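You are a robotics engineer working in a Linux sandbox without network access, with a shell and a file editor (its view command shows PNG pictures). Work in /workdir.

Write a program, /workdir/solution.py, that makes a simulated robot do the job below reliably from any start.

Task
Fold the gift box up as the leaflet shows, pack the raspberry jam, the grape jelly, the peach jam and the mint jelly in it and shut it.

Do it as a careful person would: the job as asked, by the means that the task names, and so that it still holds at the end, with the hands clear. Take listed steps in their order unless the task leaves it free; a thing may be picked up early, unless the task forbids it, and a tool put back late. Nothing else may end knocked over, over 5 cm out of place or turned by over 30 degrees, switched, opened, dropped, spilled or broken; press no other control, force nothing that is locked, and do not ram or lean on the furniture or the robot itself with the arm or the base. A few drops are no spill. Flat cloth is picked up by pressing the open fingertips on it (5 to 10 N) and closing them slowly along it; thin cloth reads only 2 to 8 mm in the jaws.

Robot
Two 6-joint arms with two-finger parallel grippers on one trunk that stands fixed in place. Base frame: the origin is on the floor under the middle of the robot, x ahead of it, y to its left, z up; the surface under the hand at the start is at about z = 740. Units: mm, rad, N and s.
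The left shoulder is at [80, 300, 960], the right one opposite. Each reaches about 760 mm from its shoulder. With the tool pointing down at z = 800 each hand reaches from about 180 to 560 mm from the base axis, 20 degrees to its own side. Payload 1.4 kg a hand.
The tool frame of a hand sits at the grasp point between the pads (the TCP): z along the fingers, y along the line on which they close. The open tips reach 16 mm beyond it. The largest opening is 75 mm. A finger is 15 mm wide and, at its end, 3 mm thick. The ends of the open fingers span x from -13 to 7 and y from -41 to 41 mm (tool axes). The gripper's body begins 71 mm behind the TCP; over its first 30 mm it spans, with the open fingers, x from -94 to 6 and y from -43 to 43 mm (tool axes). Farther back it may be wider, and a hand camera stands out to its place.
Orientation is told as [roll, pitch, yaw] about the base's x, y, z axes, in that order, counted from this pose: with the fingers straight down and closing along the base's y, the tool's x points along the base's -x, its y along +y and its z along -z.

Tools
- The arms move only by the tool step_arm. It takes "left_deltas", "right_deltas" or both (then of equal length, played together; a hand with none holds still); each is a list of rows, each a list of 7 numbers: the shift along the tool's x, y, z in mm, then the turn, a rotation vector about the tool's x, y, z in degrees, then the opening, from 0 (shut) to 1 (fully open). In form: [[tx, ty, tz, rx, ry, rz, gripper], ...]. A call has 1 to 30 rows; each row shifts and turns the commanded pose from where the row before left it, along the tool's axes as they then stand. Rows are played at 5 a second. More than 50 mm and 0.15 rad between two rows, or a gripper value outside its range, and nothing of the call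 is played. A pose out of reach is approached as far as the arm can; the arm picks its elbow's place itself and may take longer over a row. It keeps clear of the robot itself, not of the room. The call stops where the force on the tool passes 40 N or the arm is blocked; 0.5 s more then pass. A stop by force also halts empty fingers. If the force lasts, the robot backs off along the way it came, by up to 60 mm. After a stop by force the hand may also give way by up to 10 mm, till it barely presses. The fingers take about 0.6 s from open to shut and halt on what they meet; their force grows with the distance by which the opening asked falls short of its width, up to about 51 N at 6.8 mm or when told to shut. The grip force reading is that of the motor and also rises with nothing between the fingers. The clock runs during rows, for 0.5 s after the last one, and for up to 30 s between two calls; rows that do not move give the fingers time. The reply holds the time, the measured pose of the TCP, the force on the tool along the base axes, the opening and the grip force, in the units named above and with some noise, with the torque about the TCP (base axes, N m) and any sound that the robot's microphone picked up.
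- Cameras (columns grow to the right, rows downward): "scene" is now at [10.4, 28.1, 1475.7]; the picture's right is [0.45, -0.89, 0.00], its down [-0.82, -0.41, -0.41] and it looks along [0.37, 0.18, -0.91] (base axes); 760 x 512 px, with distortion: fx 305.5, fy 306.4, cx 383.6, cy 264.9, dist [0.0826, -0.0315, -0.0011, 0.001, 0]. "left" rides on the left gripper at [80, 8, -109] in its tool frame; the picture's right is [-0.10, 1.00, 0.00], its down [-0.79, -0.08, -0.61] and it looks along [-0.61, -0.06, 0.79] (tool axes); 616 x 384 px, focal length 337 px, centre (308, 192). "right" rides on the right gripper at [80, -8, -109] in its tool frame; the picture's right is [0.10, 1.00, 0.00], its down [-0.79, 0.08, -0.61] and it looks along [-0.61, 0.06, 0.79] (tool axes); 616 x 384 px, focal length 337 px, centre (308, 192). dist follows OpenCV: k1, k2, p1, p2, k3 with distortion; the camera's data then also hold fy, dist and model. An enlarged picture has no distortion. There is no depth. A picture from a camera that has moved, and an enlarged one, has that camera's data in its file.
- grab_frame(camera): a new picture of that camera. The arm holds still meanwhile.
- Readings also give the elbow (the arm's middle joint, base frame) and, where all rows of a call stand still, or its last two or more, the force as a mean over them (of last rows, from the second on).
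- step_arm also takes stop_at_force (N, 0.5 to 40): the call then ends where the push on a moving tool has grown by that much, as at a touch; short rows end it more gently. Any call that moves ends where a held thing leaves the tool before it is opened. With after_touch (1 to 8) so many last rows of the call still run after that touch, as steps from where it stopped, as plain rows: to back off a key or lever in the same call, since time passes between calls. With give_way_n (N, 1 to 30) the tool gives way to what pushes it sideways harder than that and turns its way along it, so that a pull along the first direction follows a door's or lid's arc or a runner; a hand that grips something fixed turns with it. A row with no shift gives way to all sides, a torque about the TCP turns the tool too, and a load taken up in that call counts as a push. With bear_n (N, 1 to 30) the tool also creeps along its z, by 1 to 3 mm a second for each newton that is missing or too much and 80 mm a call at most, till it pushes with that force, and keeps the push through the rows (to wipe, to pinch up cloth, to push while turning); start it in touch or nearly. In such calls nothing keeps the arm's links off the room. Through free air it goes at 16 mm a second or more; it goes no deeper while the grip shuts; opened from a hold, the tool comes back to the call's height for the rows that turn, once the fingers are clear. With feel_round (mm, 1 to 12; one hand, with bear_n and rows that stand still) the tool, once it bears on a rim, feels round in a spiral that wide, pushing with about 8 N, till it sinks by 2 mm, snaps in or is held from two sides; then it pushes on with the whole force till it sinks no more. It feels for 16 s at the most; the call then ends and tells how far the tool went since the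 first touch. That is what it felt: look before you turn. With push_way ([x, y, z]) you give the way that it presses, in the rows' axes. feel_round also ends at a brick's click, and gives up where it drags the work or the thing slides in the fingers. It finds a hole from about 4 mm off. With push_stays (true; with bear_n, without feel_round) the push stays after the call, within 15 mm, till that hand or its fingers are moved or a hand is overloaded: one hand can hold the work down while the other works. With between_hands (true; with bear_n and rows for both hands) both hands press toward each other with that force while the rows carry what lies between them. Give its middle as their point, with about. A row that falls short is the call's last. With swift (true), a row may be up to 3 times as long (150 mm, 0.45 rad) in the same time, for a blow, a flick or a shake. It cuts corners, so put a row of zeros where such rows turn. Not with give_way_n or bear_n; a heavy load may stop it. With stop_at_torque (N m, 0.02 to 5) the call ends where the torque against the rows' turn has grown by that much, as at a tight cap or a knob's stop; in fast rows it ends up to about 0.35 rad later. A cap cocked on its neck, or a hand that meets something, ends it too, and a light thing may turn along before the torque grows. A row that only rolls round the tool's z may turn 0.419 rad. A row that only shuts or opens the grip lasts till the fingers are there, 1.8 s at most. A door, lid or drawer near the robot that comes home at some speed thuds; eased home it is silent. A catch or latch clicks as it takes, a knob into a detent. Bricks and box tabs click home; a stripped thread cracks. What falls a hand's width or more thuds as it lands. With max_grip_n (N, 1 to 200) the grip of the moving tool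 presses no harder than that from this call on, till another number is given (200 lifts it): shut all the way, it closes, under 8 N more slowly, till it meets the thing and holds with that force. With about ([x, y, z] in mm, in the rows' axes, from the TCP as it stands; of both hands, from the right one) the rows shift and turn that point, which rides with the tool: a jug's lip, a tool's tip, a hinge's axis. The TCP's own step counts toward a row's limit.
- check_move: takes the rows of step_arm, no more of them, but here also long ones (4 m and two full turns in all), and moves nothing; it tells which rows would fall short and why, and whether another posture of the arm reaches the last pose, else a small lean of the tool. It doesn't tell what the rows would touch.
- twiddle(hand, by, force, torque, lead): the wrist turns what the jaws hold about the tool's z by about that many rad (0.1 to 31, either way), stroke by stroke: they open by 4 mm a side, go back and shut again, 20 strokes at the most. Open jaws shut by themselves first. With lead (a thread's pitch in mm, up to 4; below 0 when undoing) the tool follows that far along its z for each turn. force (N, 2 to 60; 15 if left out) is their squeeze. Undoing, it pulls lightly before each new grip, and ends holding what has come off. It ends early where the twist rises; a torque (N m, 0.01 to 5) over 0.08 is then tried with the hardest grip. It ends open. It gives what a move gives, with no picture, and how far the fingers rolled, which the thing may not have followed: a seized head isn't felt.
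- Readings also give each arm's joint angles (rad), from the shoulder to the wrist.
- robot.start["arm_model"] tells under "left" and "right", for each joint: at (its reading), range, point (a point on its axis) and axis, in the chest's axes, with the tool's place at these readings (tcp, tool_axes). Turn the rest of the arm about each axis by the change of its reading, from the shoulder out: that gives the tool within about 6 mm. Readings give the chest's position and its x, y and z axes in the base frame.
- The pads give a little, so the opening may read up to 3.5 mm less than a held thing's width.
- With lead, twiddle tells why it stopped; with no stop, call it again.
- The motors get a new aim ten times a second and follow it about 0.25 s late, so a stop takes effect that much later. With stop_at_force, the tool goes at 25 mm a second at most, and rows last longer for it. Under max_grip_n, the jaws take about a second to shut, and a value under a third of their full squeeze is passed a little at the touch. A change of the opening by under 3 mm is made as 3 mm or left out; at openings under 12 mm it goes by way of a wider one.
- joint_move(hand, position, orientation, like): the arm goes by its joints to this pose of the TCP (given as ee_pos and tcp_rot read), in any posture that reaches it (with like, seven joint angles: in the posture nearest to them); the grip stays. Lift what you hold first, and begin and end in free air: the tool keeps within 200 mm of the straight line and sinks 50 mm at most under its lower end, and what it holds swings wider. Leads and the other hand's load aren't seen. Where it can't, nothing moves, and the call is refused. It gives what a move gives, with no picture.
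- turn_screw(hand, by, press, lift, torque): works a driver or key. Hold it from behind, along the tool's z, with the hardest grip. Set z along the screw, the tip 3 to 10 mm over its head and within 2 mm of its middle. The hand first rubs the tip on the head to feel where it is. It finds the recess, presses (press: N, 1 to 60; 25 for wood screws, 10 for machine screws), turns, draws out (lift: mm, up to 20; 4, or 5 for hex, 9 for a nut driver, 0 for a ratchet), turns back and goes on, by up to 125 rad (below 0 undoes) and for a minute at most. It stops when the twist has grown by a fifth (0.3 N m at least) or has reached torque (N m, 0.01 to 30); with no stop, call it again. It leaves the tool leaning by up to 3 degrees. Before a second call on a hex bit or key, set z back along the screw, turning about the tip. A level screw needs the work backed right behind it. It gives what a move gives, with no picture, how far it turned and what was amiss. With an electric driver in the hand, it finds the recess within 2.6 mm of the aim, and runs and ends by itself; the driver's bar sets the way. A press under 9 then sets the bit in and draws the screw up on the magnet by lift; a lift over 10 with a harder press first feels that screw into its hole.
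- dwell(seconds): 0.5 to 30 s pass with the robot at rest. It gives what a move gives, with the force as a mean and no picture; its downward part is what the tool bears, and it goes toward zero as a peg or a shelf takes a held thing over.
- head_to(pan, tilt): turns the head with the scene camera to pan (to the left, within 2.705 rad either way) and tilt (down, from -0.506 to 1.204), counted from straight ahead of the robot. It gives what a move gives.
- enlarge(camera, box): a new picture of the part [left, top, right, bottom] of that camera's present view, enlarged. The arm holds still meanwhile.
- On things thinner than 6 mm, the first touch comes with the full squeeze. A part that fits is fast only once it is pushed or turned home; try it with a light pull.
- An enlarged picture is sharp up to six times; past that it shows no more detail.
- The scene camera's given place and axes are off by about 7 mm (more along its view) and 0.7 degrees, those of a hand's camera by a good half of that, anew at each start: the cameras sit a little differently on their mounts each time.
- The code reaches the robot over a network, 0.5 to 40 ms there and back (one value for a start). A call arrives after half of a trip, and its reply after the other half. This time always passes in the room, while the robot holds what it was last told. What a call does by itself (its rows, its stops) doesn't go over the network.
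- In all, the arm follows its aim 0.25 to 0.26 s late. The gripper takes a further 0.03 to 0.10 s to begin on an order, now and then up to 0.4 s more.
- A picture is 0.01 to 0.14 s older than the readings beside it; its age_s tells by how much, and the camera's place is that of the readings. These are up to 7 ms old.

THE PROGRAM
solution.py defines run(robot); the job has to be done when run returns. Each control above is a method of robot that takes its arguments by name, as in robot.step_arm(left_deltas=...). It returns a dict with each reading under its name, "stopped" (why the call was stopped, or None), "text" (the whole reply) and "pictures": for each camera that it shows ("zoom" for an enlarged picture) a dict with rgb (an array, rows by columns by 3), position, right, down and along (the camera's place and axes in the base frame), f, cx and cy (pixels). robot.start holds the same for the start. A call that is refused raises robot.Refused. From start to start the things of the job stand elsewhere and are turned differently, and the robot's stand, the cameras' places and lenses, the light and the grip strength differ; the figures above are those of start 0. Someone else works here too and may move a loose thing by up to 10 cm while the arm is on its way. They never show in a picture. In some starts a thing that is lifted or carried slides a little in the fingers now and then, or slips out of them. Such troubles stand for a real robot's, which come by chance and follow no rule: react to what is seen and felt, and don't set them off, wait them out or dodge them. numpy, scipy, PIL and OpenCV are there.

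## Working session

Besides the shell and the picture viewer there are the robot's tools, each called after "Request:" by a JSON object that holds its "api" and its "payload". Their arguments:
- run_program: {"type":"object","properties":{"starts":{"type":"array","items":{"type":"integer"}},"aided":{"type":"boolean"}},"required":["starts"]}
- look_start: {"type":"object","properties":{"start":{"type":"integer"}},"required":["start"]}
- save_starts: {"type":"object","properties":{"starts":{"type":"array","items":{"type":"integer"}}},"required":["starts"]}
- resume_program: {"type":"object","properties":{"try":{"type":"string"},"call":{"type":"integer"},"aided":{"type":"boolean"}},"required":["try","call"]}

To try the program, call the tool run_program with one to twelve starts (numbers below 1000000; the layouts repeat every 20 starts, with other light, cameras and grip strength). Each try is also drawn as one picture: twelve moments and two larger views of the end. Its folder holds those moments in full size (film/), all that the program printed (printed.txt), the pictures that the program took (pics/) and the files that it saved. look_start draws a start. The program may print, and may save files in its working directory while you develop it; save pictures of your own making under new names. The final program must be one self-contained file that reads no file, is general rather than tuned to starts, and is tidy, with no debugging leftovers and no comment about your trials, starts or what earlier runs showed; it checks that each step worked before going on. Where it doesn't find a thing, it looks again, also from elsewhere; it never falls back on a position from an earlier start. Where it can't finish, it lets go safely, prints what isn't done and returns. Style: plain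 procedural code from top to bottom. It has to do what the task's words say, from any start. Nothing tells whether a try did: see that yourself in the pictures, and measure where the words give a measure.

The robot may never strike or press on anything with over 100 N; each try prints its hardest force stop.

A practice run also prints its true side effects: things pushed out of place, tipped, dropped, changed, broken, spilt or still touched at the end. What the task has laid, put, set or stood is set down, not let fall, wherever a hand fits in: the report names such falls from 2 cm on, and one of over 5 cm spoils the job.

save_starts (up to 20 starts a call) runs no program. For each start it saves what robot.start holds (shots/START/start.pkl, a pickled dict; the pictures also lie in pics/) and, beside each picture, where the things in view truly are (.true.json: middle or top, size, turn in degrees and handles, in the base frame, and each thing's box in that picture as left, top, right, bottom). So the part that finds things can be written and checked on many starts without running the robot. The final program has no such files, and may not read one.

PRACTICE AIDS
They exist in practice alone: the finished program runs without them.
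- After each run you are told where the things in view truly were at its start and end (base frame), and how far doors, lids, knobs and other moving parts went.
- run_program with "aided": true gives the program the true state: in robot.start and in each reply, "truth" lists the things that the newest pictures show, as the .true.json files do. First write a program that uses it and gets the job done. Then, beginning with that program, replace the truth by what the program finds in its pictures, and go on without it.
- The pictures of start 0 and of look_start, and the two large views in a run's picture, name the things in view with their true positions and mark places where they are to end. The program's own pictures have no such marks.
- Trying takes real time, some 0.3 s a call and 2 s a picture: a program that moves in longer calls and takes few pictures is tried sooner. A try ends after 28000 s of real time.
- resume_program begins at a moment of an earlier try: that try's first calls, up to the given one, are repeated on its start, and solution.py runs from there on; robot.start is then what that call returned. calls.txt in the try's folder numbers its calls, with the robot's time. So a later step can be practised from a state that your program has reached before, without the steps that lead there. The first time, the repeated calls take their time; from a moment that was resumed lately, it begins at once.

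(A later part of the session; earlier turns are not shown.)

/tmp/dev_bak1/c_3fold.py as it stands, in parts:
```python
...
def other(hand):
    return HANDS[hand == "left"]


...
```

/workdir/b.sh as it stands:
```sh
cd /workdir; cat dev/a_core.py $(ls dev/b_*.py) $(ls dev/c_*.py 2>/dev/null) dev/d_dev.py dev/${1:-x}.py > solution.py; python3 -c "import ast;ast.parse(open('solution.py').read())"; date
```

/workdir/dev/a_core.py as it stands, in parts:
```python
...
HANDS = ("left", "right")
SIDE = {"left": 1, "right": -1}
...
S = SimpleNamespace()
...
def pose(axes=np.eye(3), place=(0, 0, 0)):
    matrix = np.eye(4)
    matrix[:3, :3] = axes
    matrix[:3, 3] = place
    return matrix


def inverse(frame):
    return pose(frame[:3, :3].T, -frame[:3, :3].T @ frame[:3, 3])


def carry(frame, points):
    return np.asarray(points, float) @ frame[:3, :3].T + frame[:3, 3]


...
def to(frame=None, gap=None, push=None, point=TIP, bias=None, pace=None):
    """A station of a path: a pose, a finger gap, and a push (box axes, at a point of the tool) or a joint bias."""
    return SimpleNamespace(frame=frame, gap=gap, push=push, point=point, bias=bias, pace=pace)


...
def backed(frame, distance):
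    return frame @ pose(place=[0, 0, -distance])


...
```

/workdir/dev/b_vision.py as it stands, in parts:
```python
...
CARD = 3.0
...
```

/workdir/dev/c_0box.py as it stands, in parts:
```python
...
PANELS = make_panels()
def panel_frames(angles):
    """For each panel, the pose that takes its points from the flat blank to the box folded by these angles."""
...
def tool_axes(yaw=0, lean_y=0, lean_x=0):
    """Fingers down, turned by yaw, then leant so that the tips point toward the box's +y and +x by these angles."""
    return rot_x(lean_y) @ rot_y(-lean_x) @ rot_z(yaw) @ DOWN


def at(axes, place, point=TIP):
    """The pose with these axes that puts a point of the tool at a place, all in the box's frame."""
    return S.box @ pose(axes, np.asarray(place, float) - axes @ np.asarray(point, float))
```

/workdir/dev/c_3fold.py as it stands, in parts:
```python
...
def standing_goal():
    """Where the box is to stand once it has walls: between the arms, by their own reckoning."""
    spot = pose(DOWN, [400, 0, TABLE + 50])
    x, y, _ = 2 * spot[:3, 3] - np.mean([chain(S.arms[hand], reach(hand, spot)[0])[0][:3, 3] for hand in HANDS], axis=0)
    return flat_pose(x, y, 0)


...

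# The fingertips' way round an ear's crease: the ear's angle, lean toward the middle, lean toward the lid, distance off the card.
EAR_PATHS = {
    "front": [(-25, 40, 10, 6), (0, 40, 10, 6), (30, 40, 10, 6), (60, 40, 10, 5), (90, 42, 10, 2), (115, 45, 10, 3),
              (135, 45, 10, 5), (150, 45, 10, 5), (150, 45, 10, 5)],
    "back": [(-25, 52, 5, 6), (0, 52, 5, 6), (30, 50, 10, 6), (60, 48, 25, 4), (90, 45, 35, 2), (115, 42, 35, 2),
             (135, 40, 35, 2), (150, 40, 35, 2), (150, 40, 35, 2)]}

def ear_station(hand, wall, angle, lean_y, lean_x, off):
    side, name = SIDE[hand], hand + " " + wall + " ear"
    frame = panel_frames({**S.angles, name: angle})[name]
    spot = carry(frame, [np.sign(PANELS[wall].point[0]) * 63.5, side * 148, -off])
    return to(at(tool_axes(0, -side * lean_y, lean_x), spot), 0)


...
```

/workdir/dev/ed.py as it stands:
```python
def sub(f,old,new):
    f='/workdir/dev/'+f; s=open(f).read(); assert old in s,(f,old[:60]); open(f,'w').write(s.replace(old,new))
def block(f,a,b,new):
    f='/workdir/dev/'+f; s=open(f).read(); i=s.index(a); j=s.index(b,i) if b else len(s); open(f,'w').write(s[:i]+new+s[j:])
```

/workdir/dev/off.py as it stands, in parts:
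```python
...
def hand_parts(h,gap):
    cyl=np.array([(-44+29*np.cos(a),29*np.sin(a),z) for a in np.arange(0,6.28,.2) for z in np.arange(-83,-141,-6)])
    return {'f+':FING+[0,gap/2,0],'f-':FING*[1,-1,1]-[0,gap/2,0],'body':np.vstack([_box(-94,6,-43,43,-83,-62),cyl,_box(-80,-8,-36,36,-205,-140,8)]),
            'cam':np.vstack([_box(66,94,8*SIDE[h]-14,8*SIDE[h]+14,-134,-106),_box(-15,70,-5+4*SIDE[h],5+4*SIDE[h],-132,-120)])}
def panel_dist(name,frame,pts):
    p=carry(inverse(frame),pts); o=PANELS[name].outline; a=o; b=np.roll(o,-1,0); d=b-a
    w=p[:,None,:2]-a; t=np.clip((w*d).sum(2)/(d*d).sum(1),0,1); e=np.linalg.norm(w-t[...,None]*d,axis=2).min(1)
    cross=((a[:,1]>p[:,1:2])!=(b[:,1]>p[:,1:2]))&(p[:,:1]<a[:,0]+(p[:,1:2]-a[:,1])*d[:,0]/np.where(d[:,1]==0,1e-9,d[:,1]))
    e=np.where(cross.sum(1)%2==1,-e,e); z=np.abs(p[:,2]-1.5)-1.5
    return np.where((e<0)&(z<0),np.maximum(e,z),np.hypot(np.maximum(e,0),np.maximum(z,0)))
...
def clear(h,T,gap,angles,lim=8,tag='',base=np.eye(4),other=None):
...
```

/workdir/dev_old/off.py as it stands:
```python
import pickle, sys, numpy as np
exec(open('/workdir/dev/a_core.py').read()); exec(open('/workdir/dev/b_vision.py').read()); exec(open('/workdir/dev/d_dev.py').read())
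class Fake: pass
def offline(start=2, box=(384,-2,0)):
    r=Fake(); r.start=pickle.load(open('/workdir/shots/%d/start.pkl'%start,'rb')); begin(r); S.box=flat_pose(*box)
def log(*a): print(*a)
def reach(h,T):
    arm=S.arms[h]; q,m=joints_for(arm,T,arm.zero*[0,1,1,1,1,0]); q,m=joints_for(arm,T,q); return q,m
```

```bash
cd /workdir; cat > /tmp/t9.py <<'E'
exec(open('/workdir/dev/off.py').read())
vars(S).update(pickle.load(open('/workdir/runs/080_start224/raise_the_back_wall0.pkl','rb')))
g=standing_goal()
def gap(hand,T,wall):
    F=panel_frames(S.angles); B=inverse(S.box)@T; P=hand_parts(hand,0); p=carry(B,np.vstack([P['f+'],P['f-']]))
    return min(panel_dist(n,F[n],p).min() for n in (hand+' '+wall+' ear',wall)), p[:,2].min()
for wall,cands in (('front',[(-25,40,10,6),(-45,40,10,8),(-25,40,10,18),(-25,40,10,24),(-25,40,20,14)]),('back',[(-25,52,5,6),(-25,52,5,14),(-25,52,5,20)])):
  for c in cands:
    out=[]
    for a in (64,70,76,84):
        S.box=g; S.angles={'front':a,'back':a}; s=ear_station('right',wall,*c).frame
        r=[gap('right',backed(s,b),wall) for b in (0,15,30,45,60)]; out.append('%.0f(z%.0f)'%(min(x[0] for x in r),r[0][1]))
    S.box=pose(place=[-13,0,0])@g; S.angles={'front':66,'back':66}
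    print(wall,c,out,'ease',['%.2f'%min(reach(h,backed(ear_station(h,wall,*c).frame,b))[1] for b in (0,100)) for h in HANDS])
E
python3 /tmp/t9.py
```

```text
front (-25, 40, 10, 6) ['-1(z11)', '-1(z13)', '-1(z16)', '-1(z19)'] ease ['-0.02', '0.10']
front (-45, 40, 10, 8) ['-1(z7)', '-1(z11)', '-1(z14)', '-1(z18)'] ease ['-0.06', '0.07']
front (-25, 40, 10, 18) ['-1(z6)', '-1(z9)', '-1(z13)', '1(z18)'] ease ['-0.07', '0.06']
front (-25, 40, 10, 24) ['-1(z3)', '-1(z8)', '0(z12)', '4(z17)'] ease ['-0.09', '0.04']
front (-25, 40, 20, 14) ['-1(z7)', '-1(z10)', '1(z13)', '6(z17)'] ease ['-0.26', '-0.18']
back (-25, 52, 5, 6) ['1(z11)', '3(z13)', '4(z16)', '7(z19)'] ease ['0.63', '0.64']
back (-25, 52, 5, 14) ['5(z7)', '7(z11)', '9(z14)', '13(z18)'] ease ['0.63', '0.64']
back (-25, 52, 5, 20) ['7(z5)', '10(z9)', '14(z13)', '18(z18)'] ease ['0.63', '0.64']
```

```bash
cd /workdir; cat > /tmp/t9.py <<'E'
exec(open('/workdir/dev/off.py').read())
def gap(hand,T,wall):
    F=panel_frames(S.angles); B=inverse(S.box)@T; P=hand_parts(hand,0); p=carry(B,np.vstack([P['f+'],P['f-']]))
    return min(panel_dist(n,F[n],p).min() for n in (hand+' '+wall+' ear',wall)), p[:,2].min()
def stn(hand,wall,angle,ly,lx,off,yaw):
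    side,name=SIDE[hand],hand+' '+wall+' ear'; frame=panel_frames({**S.angles,name:angle})[name]
    return at(tool_axes(side*yaw,-side*ly,lx),carry(frame,[np.sign(PANELS[wall].point[0])*63.5,side*148,-off]))
wall='front'; St=[pickle.load(open('/workdir/runs/%s/raise_the_back_wall0.pkl'%r,'rb')) for r in ('080_start224','080_start231','079_start219')]
for c in [(-25,40,10,6,0),(-25,40,10,8,25),(-25,40,10,8,40),(-25,40,10,8,55),(-25,48,10,8,40),(-25,48,5,8,55),(-25,52,5,6,0),(-25,52,5,8,30)]:
    out=[]; vars(S).update(St[0]); g=standing_goal()
    for a in (64,70,76,84):
        S.box=g; S.angles={'front':a,'back':a}; s=stn('right',wall,*c)
        r=[gap('right',backed(s,b),wall) for b in (0,15,30,45,60)]; out.append('%.0f(z%.0f)'%(min(x[0] for x in r),r[0][1]))
    e=[]
    for s in St:
        vars(S).update(s); S.box=pose(place=[-10,0,0])@standing_goal(); S.angles={'front':66,'back':66}
        e+=['%.2f'%min(reach(h,backed(stn(h,wall,*c),b))[1] for b in (0,100)) for h in HANDS]
    print(c,*out,'ease',*e)
E
python3 /tmp/t9.py
```

```text
(-25, 40, 10, 6, 0) -1(z11) -1(z13) -1(z16) -1(z19) ease -0.01 0.12 0.13 0.00 0.08 0.04
(-25, 40, 10, 8, 25) 0(z10) 0(z12) 0(z15) 2(z19) ease -0.03 0.09 0.10 -0.02 0.06 0.02
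(-25, 40, 10, 8, 40) 3(z9) 4(z12) 4(z14) 5(z18) ease -0.05 0.07 0.08 -0.05 0.03 0.00
(-25, 40, 10, 8, 55) 5(z8) 8(z11) 8(z14) 8(z17) ease -0.08 0.04 0.05 -0.08 0.00 -0.03
(-25, 48, 10, 8, 40) 5(z8) 5(z11) 5(z14) 6(z17) ease -0.04 0.07 0.09 -0.04 0.04 0.01
(-25, 48, 5, 8, 55) 6(z-4) 8(z-1) 7(z1) 7(z5) ease 0.04 0.15 0.17 0.04 0.12 0.10
(-25, 52, 5, 6, 0) -1(z11) -1(z13) -1(z16) -1(z19) ease 0.10 0.22 0.24 0.10 0.18 0.15
(-25, 52, 5, 8, 30) 1(z8) 2(z11) 2(z13) 2(z17) ease 0.09 0.21 0.23 0.09 0.17 0.15
```

```bash
cd /workdir; cat > /tmp/e.py <<'E'
exec(open('/workdir/dev/ed.py').read())
sub('c_3fold.py','''# The fingertips' way round an ear's crease: the ear's angle, lean toward the middle, lean toward the lid, distance off the card.
EAR_PATHS = {
    "front": [(-25, 40, 10, 6), (0, 40, 10, 6), (30, 40, 10, 6), (60, 40, 10, 5), (90, 42, 10, 2), (115, 45, 10, 3),
              (135, 45, 10, 5), (150, 45, 10, 5), (150, 45, 10, 5)],''','''# The fingertips' way round an ear's crease: the ear's angle, lean toward the middle, lean toward the lid, distance off
# the card, and any turn that keeps the fingers' broad backs off the ear's edge.
EAR_PATHS = {
    "front": [(-25, 44, 8, 8, 40), (0, 42, 9, 5, 25), (30, 40, 10, 6, 10), (60, 40, 10, 5), (90, 42, 10, 2), (115, 45, 10, 3),
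              (135, 45, 10, 5), (150, 45, 10, 5), (150, 45, 10, 5)],''')
sub('c_3fold.py','def ear_station(hand, wall, angle, lean_y, lean_x, off):','def ear_station(hand, wall, angle, lean_y, lean_x, off, yaw=0):')
sub('c_3fold.py','    return to(at(tool_axes(0, -side * lean_y, lean_x), spot), 0)','    return to(at(tool_axes(side * yaw, -side * lean_y, lean_x), spot), 0)')
E
python3 /tmp/e.py; cat > /tmp/t9.py <<'E'
exec(open('/workdir/dev/off.py').read())
vars(S).update(pickle.load(open('/workdir/runs/080_start224/raise_the_back_wall0.pkl','rb')))
S.box=standing_goal(); S.angles={'front':68,'back':70}
for hand in HANDS:
    H=at(tool_axes(0,0,28),(10,0,CARD))
    for step in EAR_PATHS['front'][:4]:
        s=ear_station(hand,'front',*step).frame
        clear(hand,s,0,{**S.angles,hand+' front ear':max(step[0],0)},tag='%d %.2f'%(step[0],reach(hand,s)[1]),other=(other(hand),H,75))
E
python3 /tmp/t9.py; sh b.sh
```

```text
-25 0.04 l j2 0.59 q2 2.46 w [309. 296. 942.] | f-/LFE 4@z0, hands 99
0 0.10 l j2 0.65 q2 2.40 w [323. 292. 959.] | f+/LFE -1@z8, f-/LFE -1@z16, hands 99
30 0.15 l j2 0.70 q2 2.35 w [333. 281. 976.] | f+/LFE 1@z12, f-/LFE -1@z12, hands 95
60 0.21 l j2 0.76 q2 2.29 w [344. 268. 985.] | f+/LFE 3@z16, f-/LFE 0@z16, hands 84
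-25 0.16 r j2 0.71 q2 2.34 w [ 335. -280.  938.] | f+/RFE 4@z0, hands 99
0 0.22 r j2 0.78 q2 2.28 w [ 350. -276.  955.] | f+/RFE -1@z16, f-/RFE -1@z8, hands 99
30 0.28 r j2 0.83 q2 2.22 w [ 360. -264.  972.] | f+/RFE -1@z12, f-/RFE 1@z12, hands 95
60 0.34 r j2 0.89 q2 2.16 w [ 372. -251.  981.] | f+/RFE 0@z16, f-/RFE 3@z16, hands 84
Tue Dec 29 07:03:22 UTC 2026
```

Request:
{"api": "run_program", "payload": {"starts": [227,236,237,238,239,240,241,242,243,244,245,247]}}

```text
start 227: the program ran to its end; ended at 834 s after 559 calls; force stops 0; side effects: none; picture: runs/081_start227/film.png
truly, at the start (base frame, mm): gift box middle [282.0, 65.0, 741.0], turned -102.0 degrees; raspberry jam middle [348.0, 387.0, 761.0], turned 171.0 degrees; gift box inside top [286.0, 64.0, 743.0], turned -102.0 degrees; grape jelly middle [305.0, 500.0, 761.0], turned 26.0 degrees; peach jam middle [377.0, -333.0, 761.0], turned 11.0 degrees; mint jelly middle [436.0, -209.0, 761.0], turned -59.0 degrees; gift box right back ear middle [325.0, -85.0, 741.0], turned to 0.0 degrees (shut 90.0, open 0.0); gift box right outer wall middle [251.0, -88.0, 741.0], turned to -0.0 degrees (shut 90.0, open 0.0); gift box right lid wing middle [397.0, -97.0, 741.0], turned to 0.0 degrees (shut 90.0, open 0.0); gift box right wall top middle [243.0, -123.0, 741.0], turned to -0.0 degrees (shut 90.0, open 0.0); gift box left outer wall middle [314.0, 217.0, 741.0], turned to -0.0 degrees (shut 90.0, open 0.0); gift box left back ear middle [381.0, 185.0, 741.0], turned to 0.0 degrees (shut 90.0, open 0.0); gift box left wall top middle [321.0, 252.0, 741.0], turned to -0.0 degrees (shut 90.0, open 0.0); gift box right inner wall middle [236.0, -158.0, 741.0],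 turned to -0.0 degrees (shut 90.0, open 0.0); gift box back wall middle [355.0, 50.0, 741.0], turned to -0.0 degrees (shut 90.0, open 0.0); gift box left inner wall middle [328.0, 287.0, 741.0], turned to -0.0 degrees (shut 90.0, open 0.0)
truly, at the end (base frame, mm): gift box middle [393.0, 12.0, 741.0], turned -91.0 degrees; gift box left wall top middle [395.0, 132.0, 806.0], turned to 91.6 degrees (shut 90.0, open 0.0); gift box left front ear middle [370.0, 132.0, 772.0], turned to 89.3 degrees (shut 90.0, open 0.0); gift box left outer wall middle [395.0, 135.0, 774.0], turned to 89.6 degrees (shut 90.0, open 0.0); gift box left inner wall middle [394.0, 128.0, 775.0], turned to 87.8 degrees (shut 90.0, open 0.0); gift box left lid wing middle [397.0, 122.0, 782.0], turned to 93.6 degrees (shut 90.0, open 0.0); gift box right wall top middle [392.0, -109.0, 806.0], turned to 94.2 degrees (shut 90.0, open 0.0); gift box right front ear middle [368.0, -108.0, 772.0], turned to 89.3 degrees (shut 90.0, open 0.0); gift box right outer wall middle [392.0, -112.0, 774.0], turned to 89.6 degrees (shut 90.0, open 0.0); gift box right inner wall middle [392.0, -105.0, 774.0], turned to 85.1 degrees (shut 90.0, open 0.0); gift box right lid wing middle [395.0, -99.0, 782.0], turned to 93.5 degrees (shut 90.0, open 0.0)
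truly, parts that move: gift box right back ear turns from 90 (shut) to 0 (open) degrees: 0 at the start, -1.1 to 145 on the way, 89.3 at the end; gift box right outer wall turns from 90 (shut) to 0 (open) degrees: -0 at the start, -0.3 to 90.4 on the way, 89.6 at the end; gift box right lid wing turns from 90 (shut) to 0 (open) degrees: 0 at the start, 0 to 161.6 on the way, 93.5 at the end; gift box right wall top turns from 90 (shut) to 0 (open) degrees: -0 at the start, -0 to 99.9 on the way, 94.2 at the end; gift box left outer wall turns from 90 (shut) to 0 (open) degrees: -0 at the start, -0 to 90.4 on the way, 89.6 at the end; gift box left back ear turns from 90 (shut) to 0 (open) degrees: 0 at the start, -4.4 to 148.2 on the way, 89.3 at the end; gift box left wall top turns from 90 (shut) to 0 (open) degrees: -0 at the start, -0.3 to 99.9 on the way, 91.6 at the end; gift box right inner wall turns from 90 (shut) to 0 (open) degrees: -0 at the start, -0 to 110.9 on the way, 85.1 at the end
The box is folded, packed and shut.

start 236: the program ran to its end; ended at 868 s after 544 calls; force stops 0; side effects: none; picture: runs/081_start236/film.png
truly, at the start (base frame, mm): gift box middle [453.0, 206.0, 741.0], turned -115.0 degrees; raspberry jam middle [615.0, 406.0, 761.0], turned 9.0 degrees; gift box inside top [457.0, 204.0, 743.0], turned -115.0 degrees; grape jelly middle [531.0, 527.0, 761.0], turned -154.0 degrees; peach jam middle [518.0, -124.0, 761.0], turned 162.0 degrees; mint jelly middle [434.0, -214.0, 761.0], turned -114.0 degrees; gift box front wall middle [387.0, 237.0, 741.0], turned to -0.0 degrees (shut 90.0, open 0.0); gift box right front ear middle [329.0, 112.0, 741.0], turned to -0.0 degrees (shut 90.0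, open 0.0); gift box left front ear middle [447.0, 361.0, 741.0], turned to -0.0 degrees (shut 90.0, open 0.0); gift box right outer wall middle [386.0, 65.0, 741.0], turned to -0.0 degrees (shut 90.0, open 0.0); gift box left outer wall middle [520.0, 347.0, 741.0], turned to -0.0 degrees (shut 90.0, open 0.0); gift box back wall middle [520.0, 174.0, 741.0], turned to -0.0 degrees (shut 90.0, open 0.0); gift box right wall top middle [371.0, 32.0, 741.0], turned to -0.0 degrees (shut 90.0, open 0.0); gift box left wall top middle [536.0, 379.0, 741.0], turned to -0.0 degrees (shut 90.0, open 0.0); gift box right inner wall middle [356.0, 1.0, 741.0], turned to -0.0 degrees (shut 90.0, open 0.0); gift box right back ear middle [459.0, 50.0, 741.0], turned to 0.0 degrees (shut 90.0, open 0.0)
truly, at the end (base frame, mm): gift box middle [405.0, -1.0, 741.0], turned -89.0 degrees; gift box right wall top middle [408.0, -121.0, 806.0], turned to 91.5 degrees (shut 90.0, open 0.0); gift box left wall top middle [402.0, 119.0, 806.0], turned to 93.3 degrees (shut 90.0, open 0.0); gift box right front ear middle [384.0, -121.0, 772.0], turned to 89.3 degrees (shut 90.0, open 0.0); gift box left front ear middle [377.0, 119.0, 772.0], turned to 89.3 degrees (shut 90.0, open 0.0); gift box right outer wall middle [408.0, -124.0, 774.0], turned to 89.6 degrees (shut 90.0, open 0.0); gift box left outer wall middle [401.0, 123.0, 774.0], turned to 89.6 degrees (shut 90.0, open 0.0); gift box right inner wall middle [407.0, -117.0, 775.0], turned to 87.8 degrees (shut 90.0, open 0.0); gift box left inner wall middle [402.0, 116.0, 774.0], turned to 86.1 degrees (shut 90.0, open 0.0); gift box right lid wing middle [410.0, -111.0, 782.0], turned to 93.3 degrees (shut 90.0,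 open 0.0); gift box left lid wing middle [405.0, 110.0, 782.0], turned to 93.4 degrees (shut 90.0, open 0.0)
truly, parts that move: gift box front wall turns from 90 (shut) to 0 (open) degrees: -0 at the start, -0 to 122.3 on the way, 89.2 at the end; gift box right front ear turns from 90 (shut) to 0 (open) degrees: -0 at the start, -0 to 145.5 on the way, 89.3 at the end; gift box left front ear turns from 90 (shut) to 0 (open) degrees: -0 at the start, -1.5 to 150.1 on the way, 89.3 at the end; gift box right outer wall turns from 90 (shut) to 0 (open) degrees: -0 at the start, -0 to 90.4 on the way, 89.6 at the end; gift box left outer wall turns from 90 (shut) to 0 (open) degrees: -0 at the start, -0 to 90.4 on the way, 89.6 at the end; gift box back wall turns from 90 (shut) to 0 (open) degrees: -0 at the start, -0 to 137.4 on the way, 91.2 at the end; gift box right wall top turns from 90 (shut) to 0 (open) degrees: -0 at the start, -0.1 to 99.9 on the way, 91.5 at the end; gift box left wall top turns from 90 (shut) to 0 (open) degrees: -0 at the start, -0.2 to 99.9 on the way, 93.3 at the end
The box is folded, packed and shut.

start 237: the program ran to its end; ended at 789 s after 520 calls; force stops 0; side effects: none; picture: runs/081_start237/film.png
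truly, at the start (base frame, mm): gift box middle [283.0, 57.0, 741.0], turned -111.0 degrees; raspberry jam middle [447.0, 472.0, 761.0], turned -40.0 degrees; gift box inside top [286.0, 55.0, 743.0], turned -111.0 degrees; grape jelly middle [342.0, 517.0, 761.0], turned 149.0 degrees; peach jam middle [295.0, -252.0, 761.0], turned 63.0 degrees; mint jelly middle [529.0, -60.0, 761.0], turned -118.0 degrees; gift box right outer wall middle [226.0, -89.0, 741.0], turned to -0.0 degrees (shut 90.0, open 0.0); gift box right back ear middle [300.0, -98.0, 741.0], turned to 0.0 degrees (shut 90.0, open 0.0); gift box back wall middle [352.0, 30.0, 741.0], turned to -0.0 degrees (shut 90.0, open 0.0); gift box right wall top middle [213.0, -122.0, 741.0], turned to -0.0 degrees (shut 90.0, open 0.0); gift box left front ear middle [266.0, 211.0, 741.0], turned to -0.0 degrees (shut 90.0, open 0.0); gift box front wall middle [214.0, 84.0, 741.0], turned to -0.0 degrees (shut 90.0, open 0.0); gift box left wall top middle [353.0, 235.0, 741.0], turned to -0.0 degrees (shut 90.0, open 0.0); gift box left inner wall middle [365.0, 268.0, 741.0], turned to -0.0 degrees (shut 90.0, open 0.0); gift box right lid wing middle [368.0, -122.0, 741.0], turned to 0.0 degrees (shut 90.0, open 0.0); gift box left outer wall middle [340.0, 202.0, 741.0], turned to -0.0 degrees (shut 90.0, open 0.0)
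truly, at the end (base frame, mm): gift box middle [386.0, 0.0, 741.0], turned -91.0 degrees; gift box right wall top middle [383.0, -120.0, 806.0], turned to 93.0 degrees (shut 90.0, open 0.0); gift box left wall top middle [388.0, 120.0, 807.0], turned to 89.7 degrees (shut 90.0, open 0.0); gift box right front ear middle [359.0, -119.0, 772.0], turned to 89.3 degrees (shut 90.0, open 0.0); gift box left front ear middle [364.0, 121.0, 772.0], turned to 89.3 degrees (shut 90.0, open 0.0); gift box right outer wall middle [383.0, -123.0, 774.0], turned to 89.6 degrees (shut 90.0, open 0.0); gift box left outer wall middle [388.0, 124.0, 774.0], turned to 89.6 degrees (shut 90.0, open 0.0); gift box right inner wall middle [383.0, -116.0, 775.0], turned to 86.3 degrees (shut 90.0, open 0.0); gift box left inner wall middle [388.0, 116.0, 775.0], turned to 89.7 degrees (shut 90.0, open 0.0); gift box right lid wing middle [386.0, -111.0, 782.0], turned to 92.2 degrees (shut 90.0, open 0.0); gift box left lid wing middle [391.0, 110.0, 782.0], turned to 93.9 degrees (shut 90.0, open 0.0)
truly, parts that move: gift box right outer wall turns from 90 (shut) to 0 (open) degrees: -0 at the start, -0 to 90.4 on the way, 89.6 at the end; gift box right back ear turns from 90 (shut) to 0 (open) degrees: 0 at the start, -1.1 to 146.6 on the way, 89.3 at the end; gift box back wall turns from 90 (shut) to 0 (open) degrees: -0 at the start, -0 to 137.6 on the way, 91.2 at the end; gift box right wall top turns from 90 (shut) to 0 (open) degrees: -0 at the start, -0 to 100.1 on the way, 93 at the end; gift box left front ear turns from 90 (shut) to 0 (open) degrees: -0 at the start, -0 to 149.6 on the way, 89.3 at the end; gift box front wall turns from 90 (shut) to 0 (open) degrees: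 -0 at the start, -0 to 131 on the way, 89.2 at the end; gift box left wall top turns from 90 (shut) to 0 (open) degrees: -0 at the start, -0.2 to 99.8 on the way, 89.7 at the end; gift box left inner wall turns from 90 (shut) to 0 (open) degrees: -0 at the start, -0 to 110.9 on the way, 89.7 at the end
The box is folded, packed and shut.

start 238: the program ran to its end; ended at 874 s after 565 calls; force stops 0; side effects: none; picture: runs/081_start238/film.png
truly, at the start (base frame, mm): gift box middle [300.0, 162.0, 741.0], turned -91.0 degrees; raspberry jam middle [387.0, 352.0, 761.0], turned -160.0 degrees; gift box inside top [304.0, 162.0, 743.0], turned -91.0 degrees; grape jelly middle [511.0, 353.0, 761.0], turned 175.0 degrees; peach jam middle [490.0, -99.0, 761.0], turned 167.0 degrees; mint jelly middle [365.0, -235.0, 761.0], turned -36.0 degrees; gift box right wall top middle [299.0, -30.0, 741.0], turned to -0.0 degrees (shut 90.0, open 0.0); gift box right outer wall middle [299.0, 6.0, 741.0], turned to -0.0 degrees (shut 90.0, open 0.0); gift box right inner wall middle [298.0, -65.0, 741.0], turned to -0.0 degrees (shut 90.0, open 0.0); gift box left back ear middle [374.0, 299.0, 741.0], turned to 0.0 degrees (shut 90.0, open 0.0); gift box right front ear middle [227.0, 25.0, 741.0], turned to -0.0 degrees (shut 90.0, open 0.0); gift box left outer wall middle [302.0, 318.0, 741.0], turned to -0.0 degrees (shut 90.0, open 0.0); gift box back wall middle [375.0, 161.0, 741.0], turned to -0.0 degrees (shut 90.0, open 0.0); gift box right back ear middle [371.0, 23.0, 741.0], turned to 0.0 degrees (shut 90.0, open 0.0); gift box left wall top middle [302.0, 354.0, 741.0], turned to -0.0 degrees (shut 90.0, open 0.0); gift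 box left lid wing middle [447.0, 295.0, 741.0], turned to 0.0 degrees (shut 90.0, open 0.0)
truly, at the end (base frame, mm): gift box middle [388.0, 4.0, 741.0], turned -88.0 degrees; gift box left wall top middle [384.0, 124.0, 806.0], turned to 92.0 degrees (shut 90.0, open 0.0); gift box left front ear middle [360.0, 123.0, 772.0], turned to 89.3 degrees (shut 90.0, open 0.0); gift box left outer wall middle [384.0, 127.0, 774.0], turned to 89.6 degrees (shut 90.0, open 0.0); gift box right wall top middle [393.0, -116.0, 806.0], turned to 91.0 degrees (shut 90.0, open 0.0); gift box left inner wall middle [384.0, 120.0, 775.0], turned to 87.4 degrees (shut 90.0, open 0.0); gift box right front ear middle [369.0, -117.0, 772.0], turned to 89.3 degrees (shut 90.0, open 0.0); gift box left lid wing middle [387.0, 114.0, 782.0], turned to 93.4 degrees (shut 90.0, open 0.0); gift box right outer wall middle [393.0, -120.0, 774.0], turned to 89.6 degrees (shut 90.0, open 0.0); gift box right inner wall middle [393.0, -113.0, 775.0], turned to 88.4 degrees (shut 90.0, open 0.0); gift box right lid wing middle [395.0, -107.0, 782.0], turned to 93.5 degrees (shut 90.0, open 0.0)
truly, parts that move: gift box right wall top turns from 90 (shut) to 0 (open) degrees: -0 at the start, -0 to 100.1 on the way, 91 at the end; gift box right outer wall turns from 90 (shut) to 0 (open) degrees: -0 at the start, -0.4 to 90.4 on the way, 89.6 at the end; gift box right inner wall turns from 90 (shut) to 0 (open) degrees: -0 at the start, -0 to 110.6 on the way, 88.4 at the end; gift box left back ear turns from 90 (shut) to 0 (open) degrees: 0 at the start, -3.4 to 146.7 on the way, 89.3 at the end; gift box right front ear turns from 90 (shut) to 0 (open) degrees: -0 at the start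, -0 to 148 on the way, 89.3 at the end; gift box left outer wall turns from 90 (shut) to 0 (open) degrees: -0 at the start, -0 to 90.4 on the way, 89.6 at the end; gift box back wall turns from 90 (shut) to 0 (open) degrees: -0 at the start, -0 to 136.9 on the way, 91.2 at the end; gift box right back ear turns from 90 (shut) to 0 (open) degrees: 0 at the start, -1.2 to 143 on the way, 89.3 at the end
The box is folded, packed and shut.

start 239: the program ran to its end; ended at 831 s after 545 calls; force stops 0; side effects: none; picture: runs/081_start239/film.png
truly, at the start (base frame, mm): gift box middle [449.0, -59.0, 741.0], turned -87.0 degrees; raspberry jam middle [428.0, 333.0, 761.0], turned 77.0 degrees; gift box inside top [453.0, -58.0, 743.0], turned -87.0 degrees; grape jelly middle [556.0, 234.0, 761.0], turned 154.0 degrees; peach jam middle [596.0, -252.0, 761.0], turned 83.0 degrees; mint jelly middle [626.0, -343.0, 761.0], turned -156.0 degrees; gift box left front ear middle [370.0, 75.0, 741.0], turned to -0.0 degrees (shut 90.0, open 0.0); gift box left outer wall middle [441.0, 97.0, 741.0], turned to -0.0 degrees (shut 90.0, open 0.0); gift box left wall top middle [439.0, 133.0, 741.0], turned to -0.0 degrees (shut 90.0, open 0.0); gift box left inner wall middle [438.0, 168.0, 741.0], turned to -0.0 degrees (shut 90.0, open 0.0); gift box front wall middle [375.0, -62.0, 741.0], turned to -0.0 degrees (shut 90.0, open 0.0); gift box left back ear middle [514.0, 83.0, 741.0], turned to 0.0 degrees (shut 90.0, open 0.0); gift box back wall middle [523.0, -55.0, 741.0], turned to -0.0 degrees (shut 90.0, open 0.0); gift box left lid wing middle [587.0, 84.0, 741.0], turned to 0.0 degrees (shut 90.0, open 0.0); gift box right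 inner wall middle [461.0, -285.0, 741.0], turned to -0.0 degrees (shut 90.0, open 0.0); gift box right front ear middle [384.0, -200.0, 741.0], turned to -0.0 degrees (shut 90.0, open 0.0)
truly, at the end (base frame, mm): gift box middle [391.0, -4.0, 741.0], turned -89.0 degrees; gift box right wall top middle [392.0, -124.0, 806.0], turned to 91.2 degrees (shut 90.0, open 0.0); gift box right front ear middle [368.0, -124.0, 772.0], turned to 89.3 degrees (shut 90.0, open 0.0); gift box right outer wall middle [392.0, -127.0, 774.0], turned to 89.6 degrees (shut 90.0, open 0.0); gift box right inner wall middle [392.0, -120.0, 775.0], turned to 88.1 degrees (shut 90.0, open 0.0); gift box right lid wing middle [395.0, -115.0, 782.0], turned to 93.2 degrees (shut 90.0, open 0.0); gift box left wall top middle [390.0, 116.0, 806.0], turned to 92.3 degrees (shut 90.0, open 0.0); gift box left front ear middle [366.0, 116.0, 772.0], turned to 89.3 degrees (shut 90.0, open 0.0); gift box left outer wall middle [390.0, 120.0, 774.0], turned to 89.6 degrees (shut 90.0, open 0.0); gift box left inner wall middle [390.0, 112.0, 775.0], turned to 87.1 degrees (shut 90.0, open 0.0); gift box left lid wing middle [393.0, 107.0, 782.0], turned to 92.6 degrees (shut 90.0, open 0.0)
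truly, parts that move: gift box left front ear turns from 90 (shut) to 0 (open) degrees: -0 at the start, -0.4 to 150.6 on the way, 89.3 at the end; gift box left outer wall turns from 90 (shut) to 0 (open) degrees: -0 at the start, -0 to 90.4 on the way, 89.6 at the end; gift box left wall top turns from 90 (shut) to 0 (open) degrees: -0 at the start, -0.3 to 99.8 on the way, 92.3 at the end; gift box left inner wall turns from 90 (shut) to 0 (open) degrees: -0 at the start, -0 to 110.7 on the way, 87.1 at the end; gift box front wall turns from 90 (shut) to 0 (open) degrees: -0 at the start, -0 to 122.3 on the way, 89.2 at the end; gift box left back ear turns from 90 (shut) to 0 (open) degrees: 0 at the start, -5.1 to 147.9 on the way, 89.3 at the end; gift box back wall turns from 90 (shut) to 0 (open) degrees: -0 at the start, -0 to 138.1 on the way, 91.2 at the end; gift box left lid wing turns from 90 (shut) to 0 (open) degrees: 0 at the start, 0 to 160.7 on the way, 92.6 at the end
The box is folded, packed and shut.

start 240: the program ran to its end; ended at 883 s after 572 calls; force stops 0; side effects: none; picture: runs/081_start240/film.png
truly, at the start (base frame, mm): gift box middle [417.0, 128.0, 741.0], turned -103.0 degrees; raspberry jam middle [622.0, 278.0, 761.0], turned -13.0 degrees; gift box inside top [421.0, 127.0, 743.0], turned -103.0 degrees; grape jelly middle [541.0, 326.0, 761.0], turned 118.0 degrees; peach jam middle [578.0, -81.0, 761.0], turned 57.0 degrees; mint jelly middle [484.0, -122.0, 761.0], turned 97.0 degrees; gift box left front ear middle [377.0, 279.0, 741.0], turned to -0.0 degrees (shut 90.0, open 0.0); gift box left outer wall middle [451.0, 281.0, 741.0], turned to -0.0 degrees (shut 90.0, open 0.0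); gift box left wall top middle [459.0, 316.0, 741.0], turned to -0.0 degrees (shut 90.0, open 0.0); gift box front wall middle [345.0, 144.0, 741.0], turned to -0.0 degrees (shut 90.0, open 0.0); gift box left inner wall middle [466.0, 350.0, 741.0], turned to -0.0 degrees (shut 90.0, open 0.0); gift box left back ear middle [517.0, 247.0, 741.0], turned to 0.0 degrees (shut 90.0, open 0.0); gift box back wall middle [489.0, 112.0, 741.0], turned to -0.0 degrees (shut 90.0, open 0.0); gift box left lid wing middle [588.0, 228.0, 741.0], turned to 0.0 degrees (shut 90.0, open 0.0); gift box lid middle [560.0, 96.0, 741.0], turned to -0.0 degrees (shut 90.0, open 0.0); gift box right front ear middle [316.0, 10.0, 741.0], turned to -0.0 degrees (shut 90.0, open 0.0)
truly, at the end (base frame, mm): gift box middle [391.0, 0.0, 741.0], turned -88.0 degrees; gift box right wall top middle [395.0, -120.0, 806.0], turned to 92.4 degrees (shut 90.0, open 0.0); gift box right front ear middle [371.0, -121.0, 772.0], turned to 89.3 degrees (shut 90.0, open 0.0); gift box right outer wall middle [395.0, -123.0, 774.0], turned to 89.6 degrees (shut 90.0, open 0.0); gift box left wall top middle [387.0, 120.0, 806.0], turned to 91.1 degrees (shut 90.0, open 0.0); gift box right inner wall middle [395.0, -116.0, 775.0], turned to 87.0 degrees (shut 90.0, open 0.0); gift box left front ear middle [363.0, 120.0, 772.0], turned to 89.3 degrees (shut 90.0, open 0.0); gift box right lid wing middle [397.0, -110.0, 782.0], turned to 93.6 degrees (shut 90.0, open 0.0); gift box left outer wall middle [387.0, 124.0, 774.0], turned to 89.6 degrees (shut 90.0, open 0.0); gift box left inner wall middle [387.0, 117.0, 775.0], turned to 88.3 degrees (shut 90.0, open 0.0); gift box left lid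 wing middle [390.0, 111.0, 782.0], turned to 94.7 degrees (shut 90.0, open 0.0)
truly, parts that move: gift box left front ear turns from 90 (shut) to 0 (open) degrees: -0 at the start, -0.3 to 148.9 on the way, 89.3 at the end; gift box left outer wall turns from 90 (shut) to 0 (open) degrees: -0 at the start, -0 to 90.4 on the way, 89.6 at the end; gift box left wall top turns from 90 (shut) to 0 (open) degrees: -0 at the start, -0.3 to 100 on the way, 91.1 at the end; gift box front wall turns from 90 (shut) to 0 (open) degrees: -0 at the start, -0 to 123.3 on the way, 89.2 at the end; gift box left inner wall turns from 90 (shut) to 0 (open) degrees: -0 at the start, -0 to 110.7 on the way, 88.3 at the end; gift box left back ear turns from 90 (shut) to 0 (open) degrees: 0 at the start, -4.4 to 146.8 on the way, 89.3 at the end; gift box back wall turns from 90 (shut) to 0 (open) degrees: -0 at the start, -0 to 137.6 on the way, 91.2 at the end; gift box left lid wing turns from 90 (shut) to 0 (open) degrees: 0 at the start, 0 to 164.3 on the way, 94.7 at the end
The box is folded, packed and shut.

start 241: the program ran to its end; ended at 103 s after 84 calls; force stops 0; side effects: none; picture: runs/081_start241/film.png
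truly, at the start (base frame, mm): gift box middle [386.0, -7.0, 741.0], turned -81.0 degrees; raspberry jam middle [233.0, 171.0, 761.0], turned -6.0 degrees; gift box inside top [390.0, -6.0, 743.0], turned -81.0 degrees; grape jelly middle [494.0, 248.0, 761.0], turned -177.0 degrees; peach jam middle [329.0, -286.0, 761.0], turned -62.0 degrees; mint jelly middle [290.0, -199.0, 761.0], turned -125.0 degrees; gift box left front ear middle [294.0, 118.0, 741.0], turned to -0.0 degrees (shut 90.0, open 0.0); gift box left outer wall middle [363.0, 147.0, 741.0], turned to -0.0 degrees (shut 90.0, open 0.0); gift box left wall top middle [358.0, 183.0, 741.0], turned to -0.0 degrees (shut 90.0, open 0.0); gift box left inner wall middle [352.0, 217.0, 741.0], turned to -0.0 degrees (shut 90.0, open 0.0); gift box right front ear middle [335.0, -154.0, 741.0], turned to -0.0 degrees (shut 90.0, open 0.0); gift box left back ear middle [437.0, 140.0, 741.0], turned to 0.0 degrees (shut 90.0, open 0.0); gift box front wall middle [313.0, -18.0, 741.0], turned to -0.0 degrees (shut 90.0, open 0.0); gift box right outer wall middle [409.0, -161.0, 741.0], turned to -0.0 degrees (shut 90.0, open 0.0); gift box right wall top middle [415.0, -197.0, 741.0], turned to -0.0 degrees (shut 90.0, open 0.0); gift box right inner wall middle [420.0, -231.0, 741.0], turned to -0.0 degrees (shut 90.0, open 0.0)
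truly, at the end (base frame, mm): gift box middle [386.0, -7.0, 741.0], turned -81.0 degrees; raspberry jam middle [233.0, 171.0, 761.0], turned -6.0 degrees; gift box inside top [390.0, -6.0, 743.0], turned -81.0 degrees; grape jelly middle [494.0, 248.0, 761.0], turned -177.0 degrees; peach jam middle [329.0, -286.0, 761.0], turned -62.0 degrees; mint jelly middle [290.0, -199.0, 761.0], turned -125.0 degrees; gift box left inner wall middle [352.0, 217.0, 741.0], turned to -0.0 degrees (shut 90.0, open 0.0); gift box left wall top middle [358.0, 183.0, 741.0], turned to -0.0 degrees (shut 90.0, open 0.0); gift box right inner wall middle [420.0, -231.0, 741.0], turned to -0.0 degrees (shut 90.0, open 0.0); gift box right wall top middle [415.0, -197.0, 741.0], turned to -0.0 degrees (shut 90.0, open 0.0); gift box right front ear middle [335.0, -154.0, 741.0], turned to -0.0 degrees (shut 90.0, open 0.0); gift box left outer wall middle [363.0, 147.0, 741.0], turned to -0.0 degrees (shut 90.0, open 0.0); gift box left front ear middle [294.0, 118.0, 741.0], turned to -0.0 degrees (shut 90.0, open 0.0); gift box right outer wall middle [409.0, -161.0, 741.0], turned to -0.0 degrees (shut 90.0, open 0.0); gift box left back ear middle [437.0, 140.0, 741.0], turned to 0.0 degrees (shut 90.0, open 0.0)
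truly, parts that move: gift box left front ear turns from 90 (shut) to 0 (open) degrees: -0 at the start, -0 to -0 on the way, -0 at the end; gift box left outer wall turns from 90 (shut) to 0 (open) degrees: -0 at the start, -0 to -0 on the way, -0 at the end; gift box left wall top turns from 90 (shut) to 0 (open) degrees: -0 at the start, -0 to -0 on the way, -0 at the end; gift box left inner wall turns from 90 (shut) to 0 (open) degrees: -0 at the start, -0 to -0 on the way, -0 at the end; gift box right front ear turns from 90 (shut) to 0 (open) degrees: -0 at the start, -0 to -0 on the way, -0 at the end; gift box left back ear turns from 90 (shut) to 0 (open) degrees: 0 at the start, 0 to 0 on the way, 0 at the end; gift box front wall turns from 90 (shut) to 0 (open) degrees: -0 at the start, -0 to -0 on the way, -0 at the end; gift box right outer wall turns from 90 (shut) to 0 (open) degrees: -0 at the start, -0 to -0 on the way, -0 at the end
Stopped: the hands' cameras didn't get a steady view of the flat box
Not done: make room to work; raise the front and back walls; turn the ears in; roll the side walls over; pack the jars; bend the lid's flaps; shut the lid

start 242: the program ran to its end; ended at 851 s after 579 calls; force stops 0; side effects: none; picture: runs/081_start242/film.png
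truly, at the start (base frame, mm): gift box middle [384.0, -2.0, 741.0], turned -88.0 degrees; raspberry jam middle [479.0, 220.0, 761.0], turned -178.0 degrees; gift box inside top [388.0, -2.0, 743.0], turned -88.0 degrees; grape jelly middle [597.0, 288.0, 761.0], turned 22.0 degrees; peach jam middle [460.0, -335.0, 761.0], turned -1.0 degrees; mint jelly middle [593.0, -352.0, 761.0], turned -43.0 degrees; gift box left front ear middle [308.0, 133.0, 741.0], turned to -0.0 degrees (shut 90.0, open 0.0); gift box front wall middle [310.0, -4.0, 741.0], turned to -0.0 degrees (shut 90.0, open 0.0); gift box left outer wall middle [379.0, 154.0, 741.0], turned to -0.0 degrees (shut 90.0, open 0.0); gift box left wall top middle [378.0, 190.0, 741.0], turned to -0.0 degrees (shut 90.0, open 0.0); gift box left inner wall middle [377.0, 224.0, 741.0], turned to -0.0 degrees (shut 90.0, open 0.0); gift box left back ear middle [452.0, 138.0, 741.0], turned to 0.0 degrees (shut 90.0, open 0.0); gift box back wall middle [458.0, 0.0, 741.0], turned to -0.0 degrees (shut 90.0, open 0.0); gift box right front ear middle [316.0, -142.0, 741.0], turned to -0.0 degrees (shut 90.0, open 0.0); gift box right outer wall middle [388.0, -158.0, 741.0], turned to -0.0 degrees (shut 90.0, open 0.0); gift box left lid wing middle [525.0, 137.0, 741.0], turned to 0.0 degrees (shut 90.0, open 0.0)
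truly, at the end (base frame, mm): gift box middle [401.0, -6.0, 741.0], turned -89.0 degrees; gift box left wall top middle [398.0, 114.0, 806.0], turned to 92.0 degrees (shut 90.0, open 0.0); gift box left front ear middle [374.0, 113.0, 772.0], turned to 89.3 degrees (shut 90.0, open 0.0); gift box right wall top middle [403.0, -126.0, 806.0], turned to 93.1 degrees (shut 90.0, open 0.0); gift box right front ear middle [379.0, -127.0, 772.0], turned to 89.3 degrees (shut 90.0, open 0.0); gift box left outer wall middle [398.0, 117.0, 774.0], turned to 89.6 degrees (shut 90.0, open 0.0); gift box left inner wall middle [398.0, 110.0, 775.0], turned to 87.3 degrees (shut 90.0, open 0.0); gift box right outer wall middle [404.0, -130.0, 774.0], turned to 89.6 degrees (shut 90.0, open 0.0); gift box left lid wing middle [401.0, 104.0, 782.0], turned to 94.0 degrees (shut 90.0, open 0.0); gift box right inner wall middle [403.0, -122.0, 774.0], turned to 86.2 degrees (shut 90.0, open 0.0); gift box right lid wing middle [406.0, -117.0, 782.0], turned to 92.9 degrees (shut 90.0, open 0.0)
truly, parts that move: gift box left front ear turns from 90 (shut) to 0 (open) degrees: -0 at the start, -1.3 to 149.5 on the way, 89.3 at the end; gift box front wall turns from 90 (shut) to 0 (open) degrees: -0 at the start, -0 to 134.1 on the way, 89.2 at the end; gift box left outer wall turns from 90 (shut) to 0 (open) degrees: -0 at the start, -0 to 90.4 on the way, 89.6 at the end; gift box left wall top turns from 90 (shut) to 0 (open) degrees: -0 at the start, -0.3 to 98.7 on the way, 92 at the end; gift box left inner wall turns from 90 (shut) to 0 (open) degrees: -0 at the start, -0 to 109.1 on the way, 87.3 at the end; gift box left back ear turns from 90 (shut) to 0 (open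) degrees: 0 at the start, -4.4 to 147.8 on the way, 89.3 at the end; gift box back wall turns from 90 (shut) to 0 (open) degrees: -0 at the start, -0 to 137.6 on the way, 91.2 at the end; gift box right front ear turns from 90 (shut) to 0 (open) degrees: -0 at the start, -1.4 to 148.8 on the way, 89.3 at the end
The box is folded, packed and shut.

start 243: the program ran to its end; ended at 901 s after 609 calls; force stops 1, the hardest at 43 N; side effects: none; picture: runs/081_start243/film.png
truly, at the start (base frame, mm): gift box middle [373.0, -78.0, 741.0], turned -110.0 degrees; raspberry jam middle [591.0, 128.0, 761.0], turned -79.0 degrees; gift box inside top [377.0, -79.0, 743.0], turned -110.0 degrees; grape jelly middle [482.0, 219.0, 761.0], turned 138.0 degrees; peach jam middle [539.0, -353.0, 761.0], turned 23.0 degrees; mint jelly middle [360.0, -374.0, 761.0], turned 57.0 degrees; gift box right outer wall middle [320.0, -224.0, 741.0], turned to -0.0 degrees (shut 90.0, open 0.0); gift box right wall top middle [307.0, -258.0, 741.0], turned to -0.0 degrees (shut 90.0, open 0.0); gift box right back ear middle [394.0, -232.0, 741.0], turned to 0.0 degrees (shut 90.0, open 0.0); gift box right front ear middle [258.0, -183.0, 741.0], turned to -0.0 degrees (shut 90.0, open 0.0); gift box right inner wall middle [295.0, -291.0, 741.0], turned to -0.0 degrees (shut 90.0, open 0.0); gift box right lid wing middle [463.0, -254.0, 741.0], turned to 0.0 degrees (shut 90.0, open 0.0); gift box back wall middle [443.0, -103.0, 741.0], turned to -0.0 degrees (shut 90.0, open 0.0); gift box left front ear middle [352.0, 76.0, 741.0], turned to -0.0 degrees (shut 90.0, open 0.0); gift box front wall middle [304.0, -53.0, 741.0], turned to -0.0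 degrees (shut 90.0, open 0.0); gift box lid middle [511.0, -128.0, 741.0], turned to -0.0 degrees (shut 90.0, open 0.0)
truly, at the end (base frame, mm): gift box middle [394.0, 11.0, 741.0], turned -89.0 degrees; gift box left wall top middle [391.0, 131.0, 806.0], turned to 93.3 degrees (shut 90.0, open 0.0); gift box left front ear middle [367.0, 130.0, 772.0], turned to 89.3 degrees (shut 90.0, open 0.0); gift box left outer wall middle [391.0, 134.0, 774.0], turned to 89.6 degrees (shut 90.0, open 0.0); gift box left inner wall middle [391.0, 127.0, 774.0], turned to 86.1 degrees (shut 90.0, open 0.0); gift box left lid wing middle [394.0, 121.0, 782.0], turned to 93.6 degrees (shut 90.0, open 0.0); gift box right wall top middle [397.0, -110.0, 806.0], turned to 93.1 degrees (shut 90.0, open 0.0); gift box right front ear middle [372.0, -110.0, 772.0], turned to 89.3 degrees (shut 90.0, open 0.0); gift box right outer wall middle [397.0, -113.0, 774.0], turned to 89.6 degrees (shut 90.0, open 0.0); gift box right inner wall middle [396.0, -106.0, 775.0], turned to 86.3 degrees (shut 90.0, open 0.0); gift box right lid wing middle [399.0, -100.0, 782.0], turned to 93.9 degrees (shut 90.0, open 0.0)
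truly, parts that move: gift box right outer wall turns from 90 (shut) to 0 (open) degrees: -0 at the start, -0.3 to 90.4 on the way, 89.6 at the end; gift box right wall top turns from 90 (shut) to 0 (open) degrees: -0 at the start, -0 to 99.7 on the way, 93.1 at the end; gift box right back ear turns from 90 (shut) to 0 (open) degrees: 0 at the start, -1.5 to 143.5 on the way, 89.3 at the end; gift box right front ear turns from 90 (shut) to 0 (open) degrees: -0 at the start, -0 to 146.7 on the way, 89.3 at the end; gift box right inner wall turns from 90 (shut) to 0 (open) degrees: -0 at the start, -0 to 111.7 on the way, 86.3 at the end; gift box right lid wing turns from 90 (shut) to 0 (open) degrees: 0 at the start, 0 to 161.9 on the way, 93.9 at the end; gift box back wall turns from 90 (shut) to 0 (open) degrees: -0 at the start, -0.1 to 137.7 on the way, 91.2 at the end; gift box left front ear turns from 90 (shut) to 0 (open) degrees: -0 at the start, -0 to 150.8 on the way, 89.3 at the end
The box is folded, packed and shut.

start 244: the program ran to its end; ended at 913 s after 618 calls; force stops 0; side effects: none; picture: runs/081_start244/film.png
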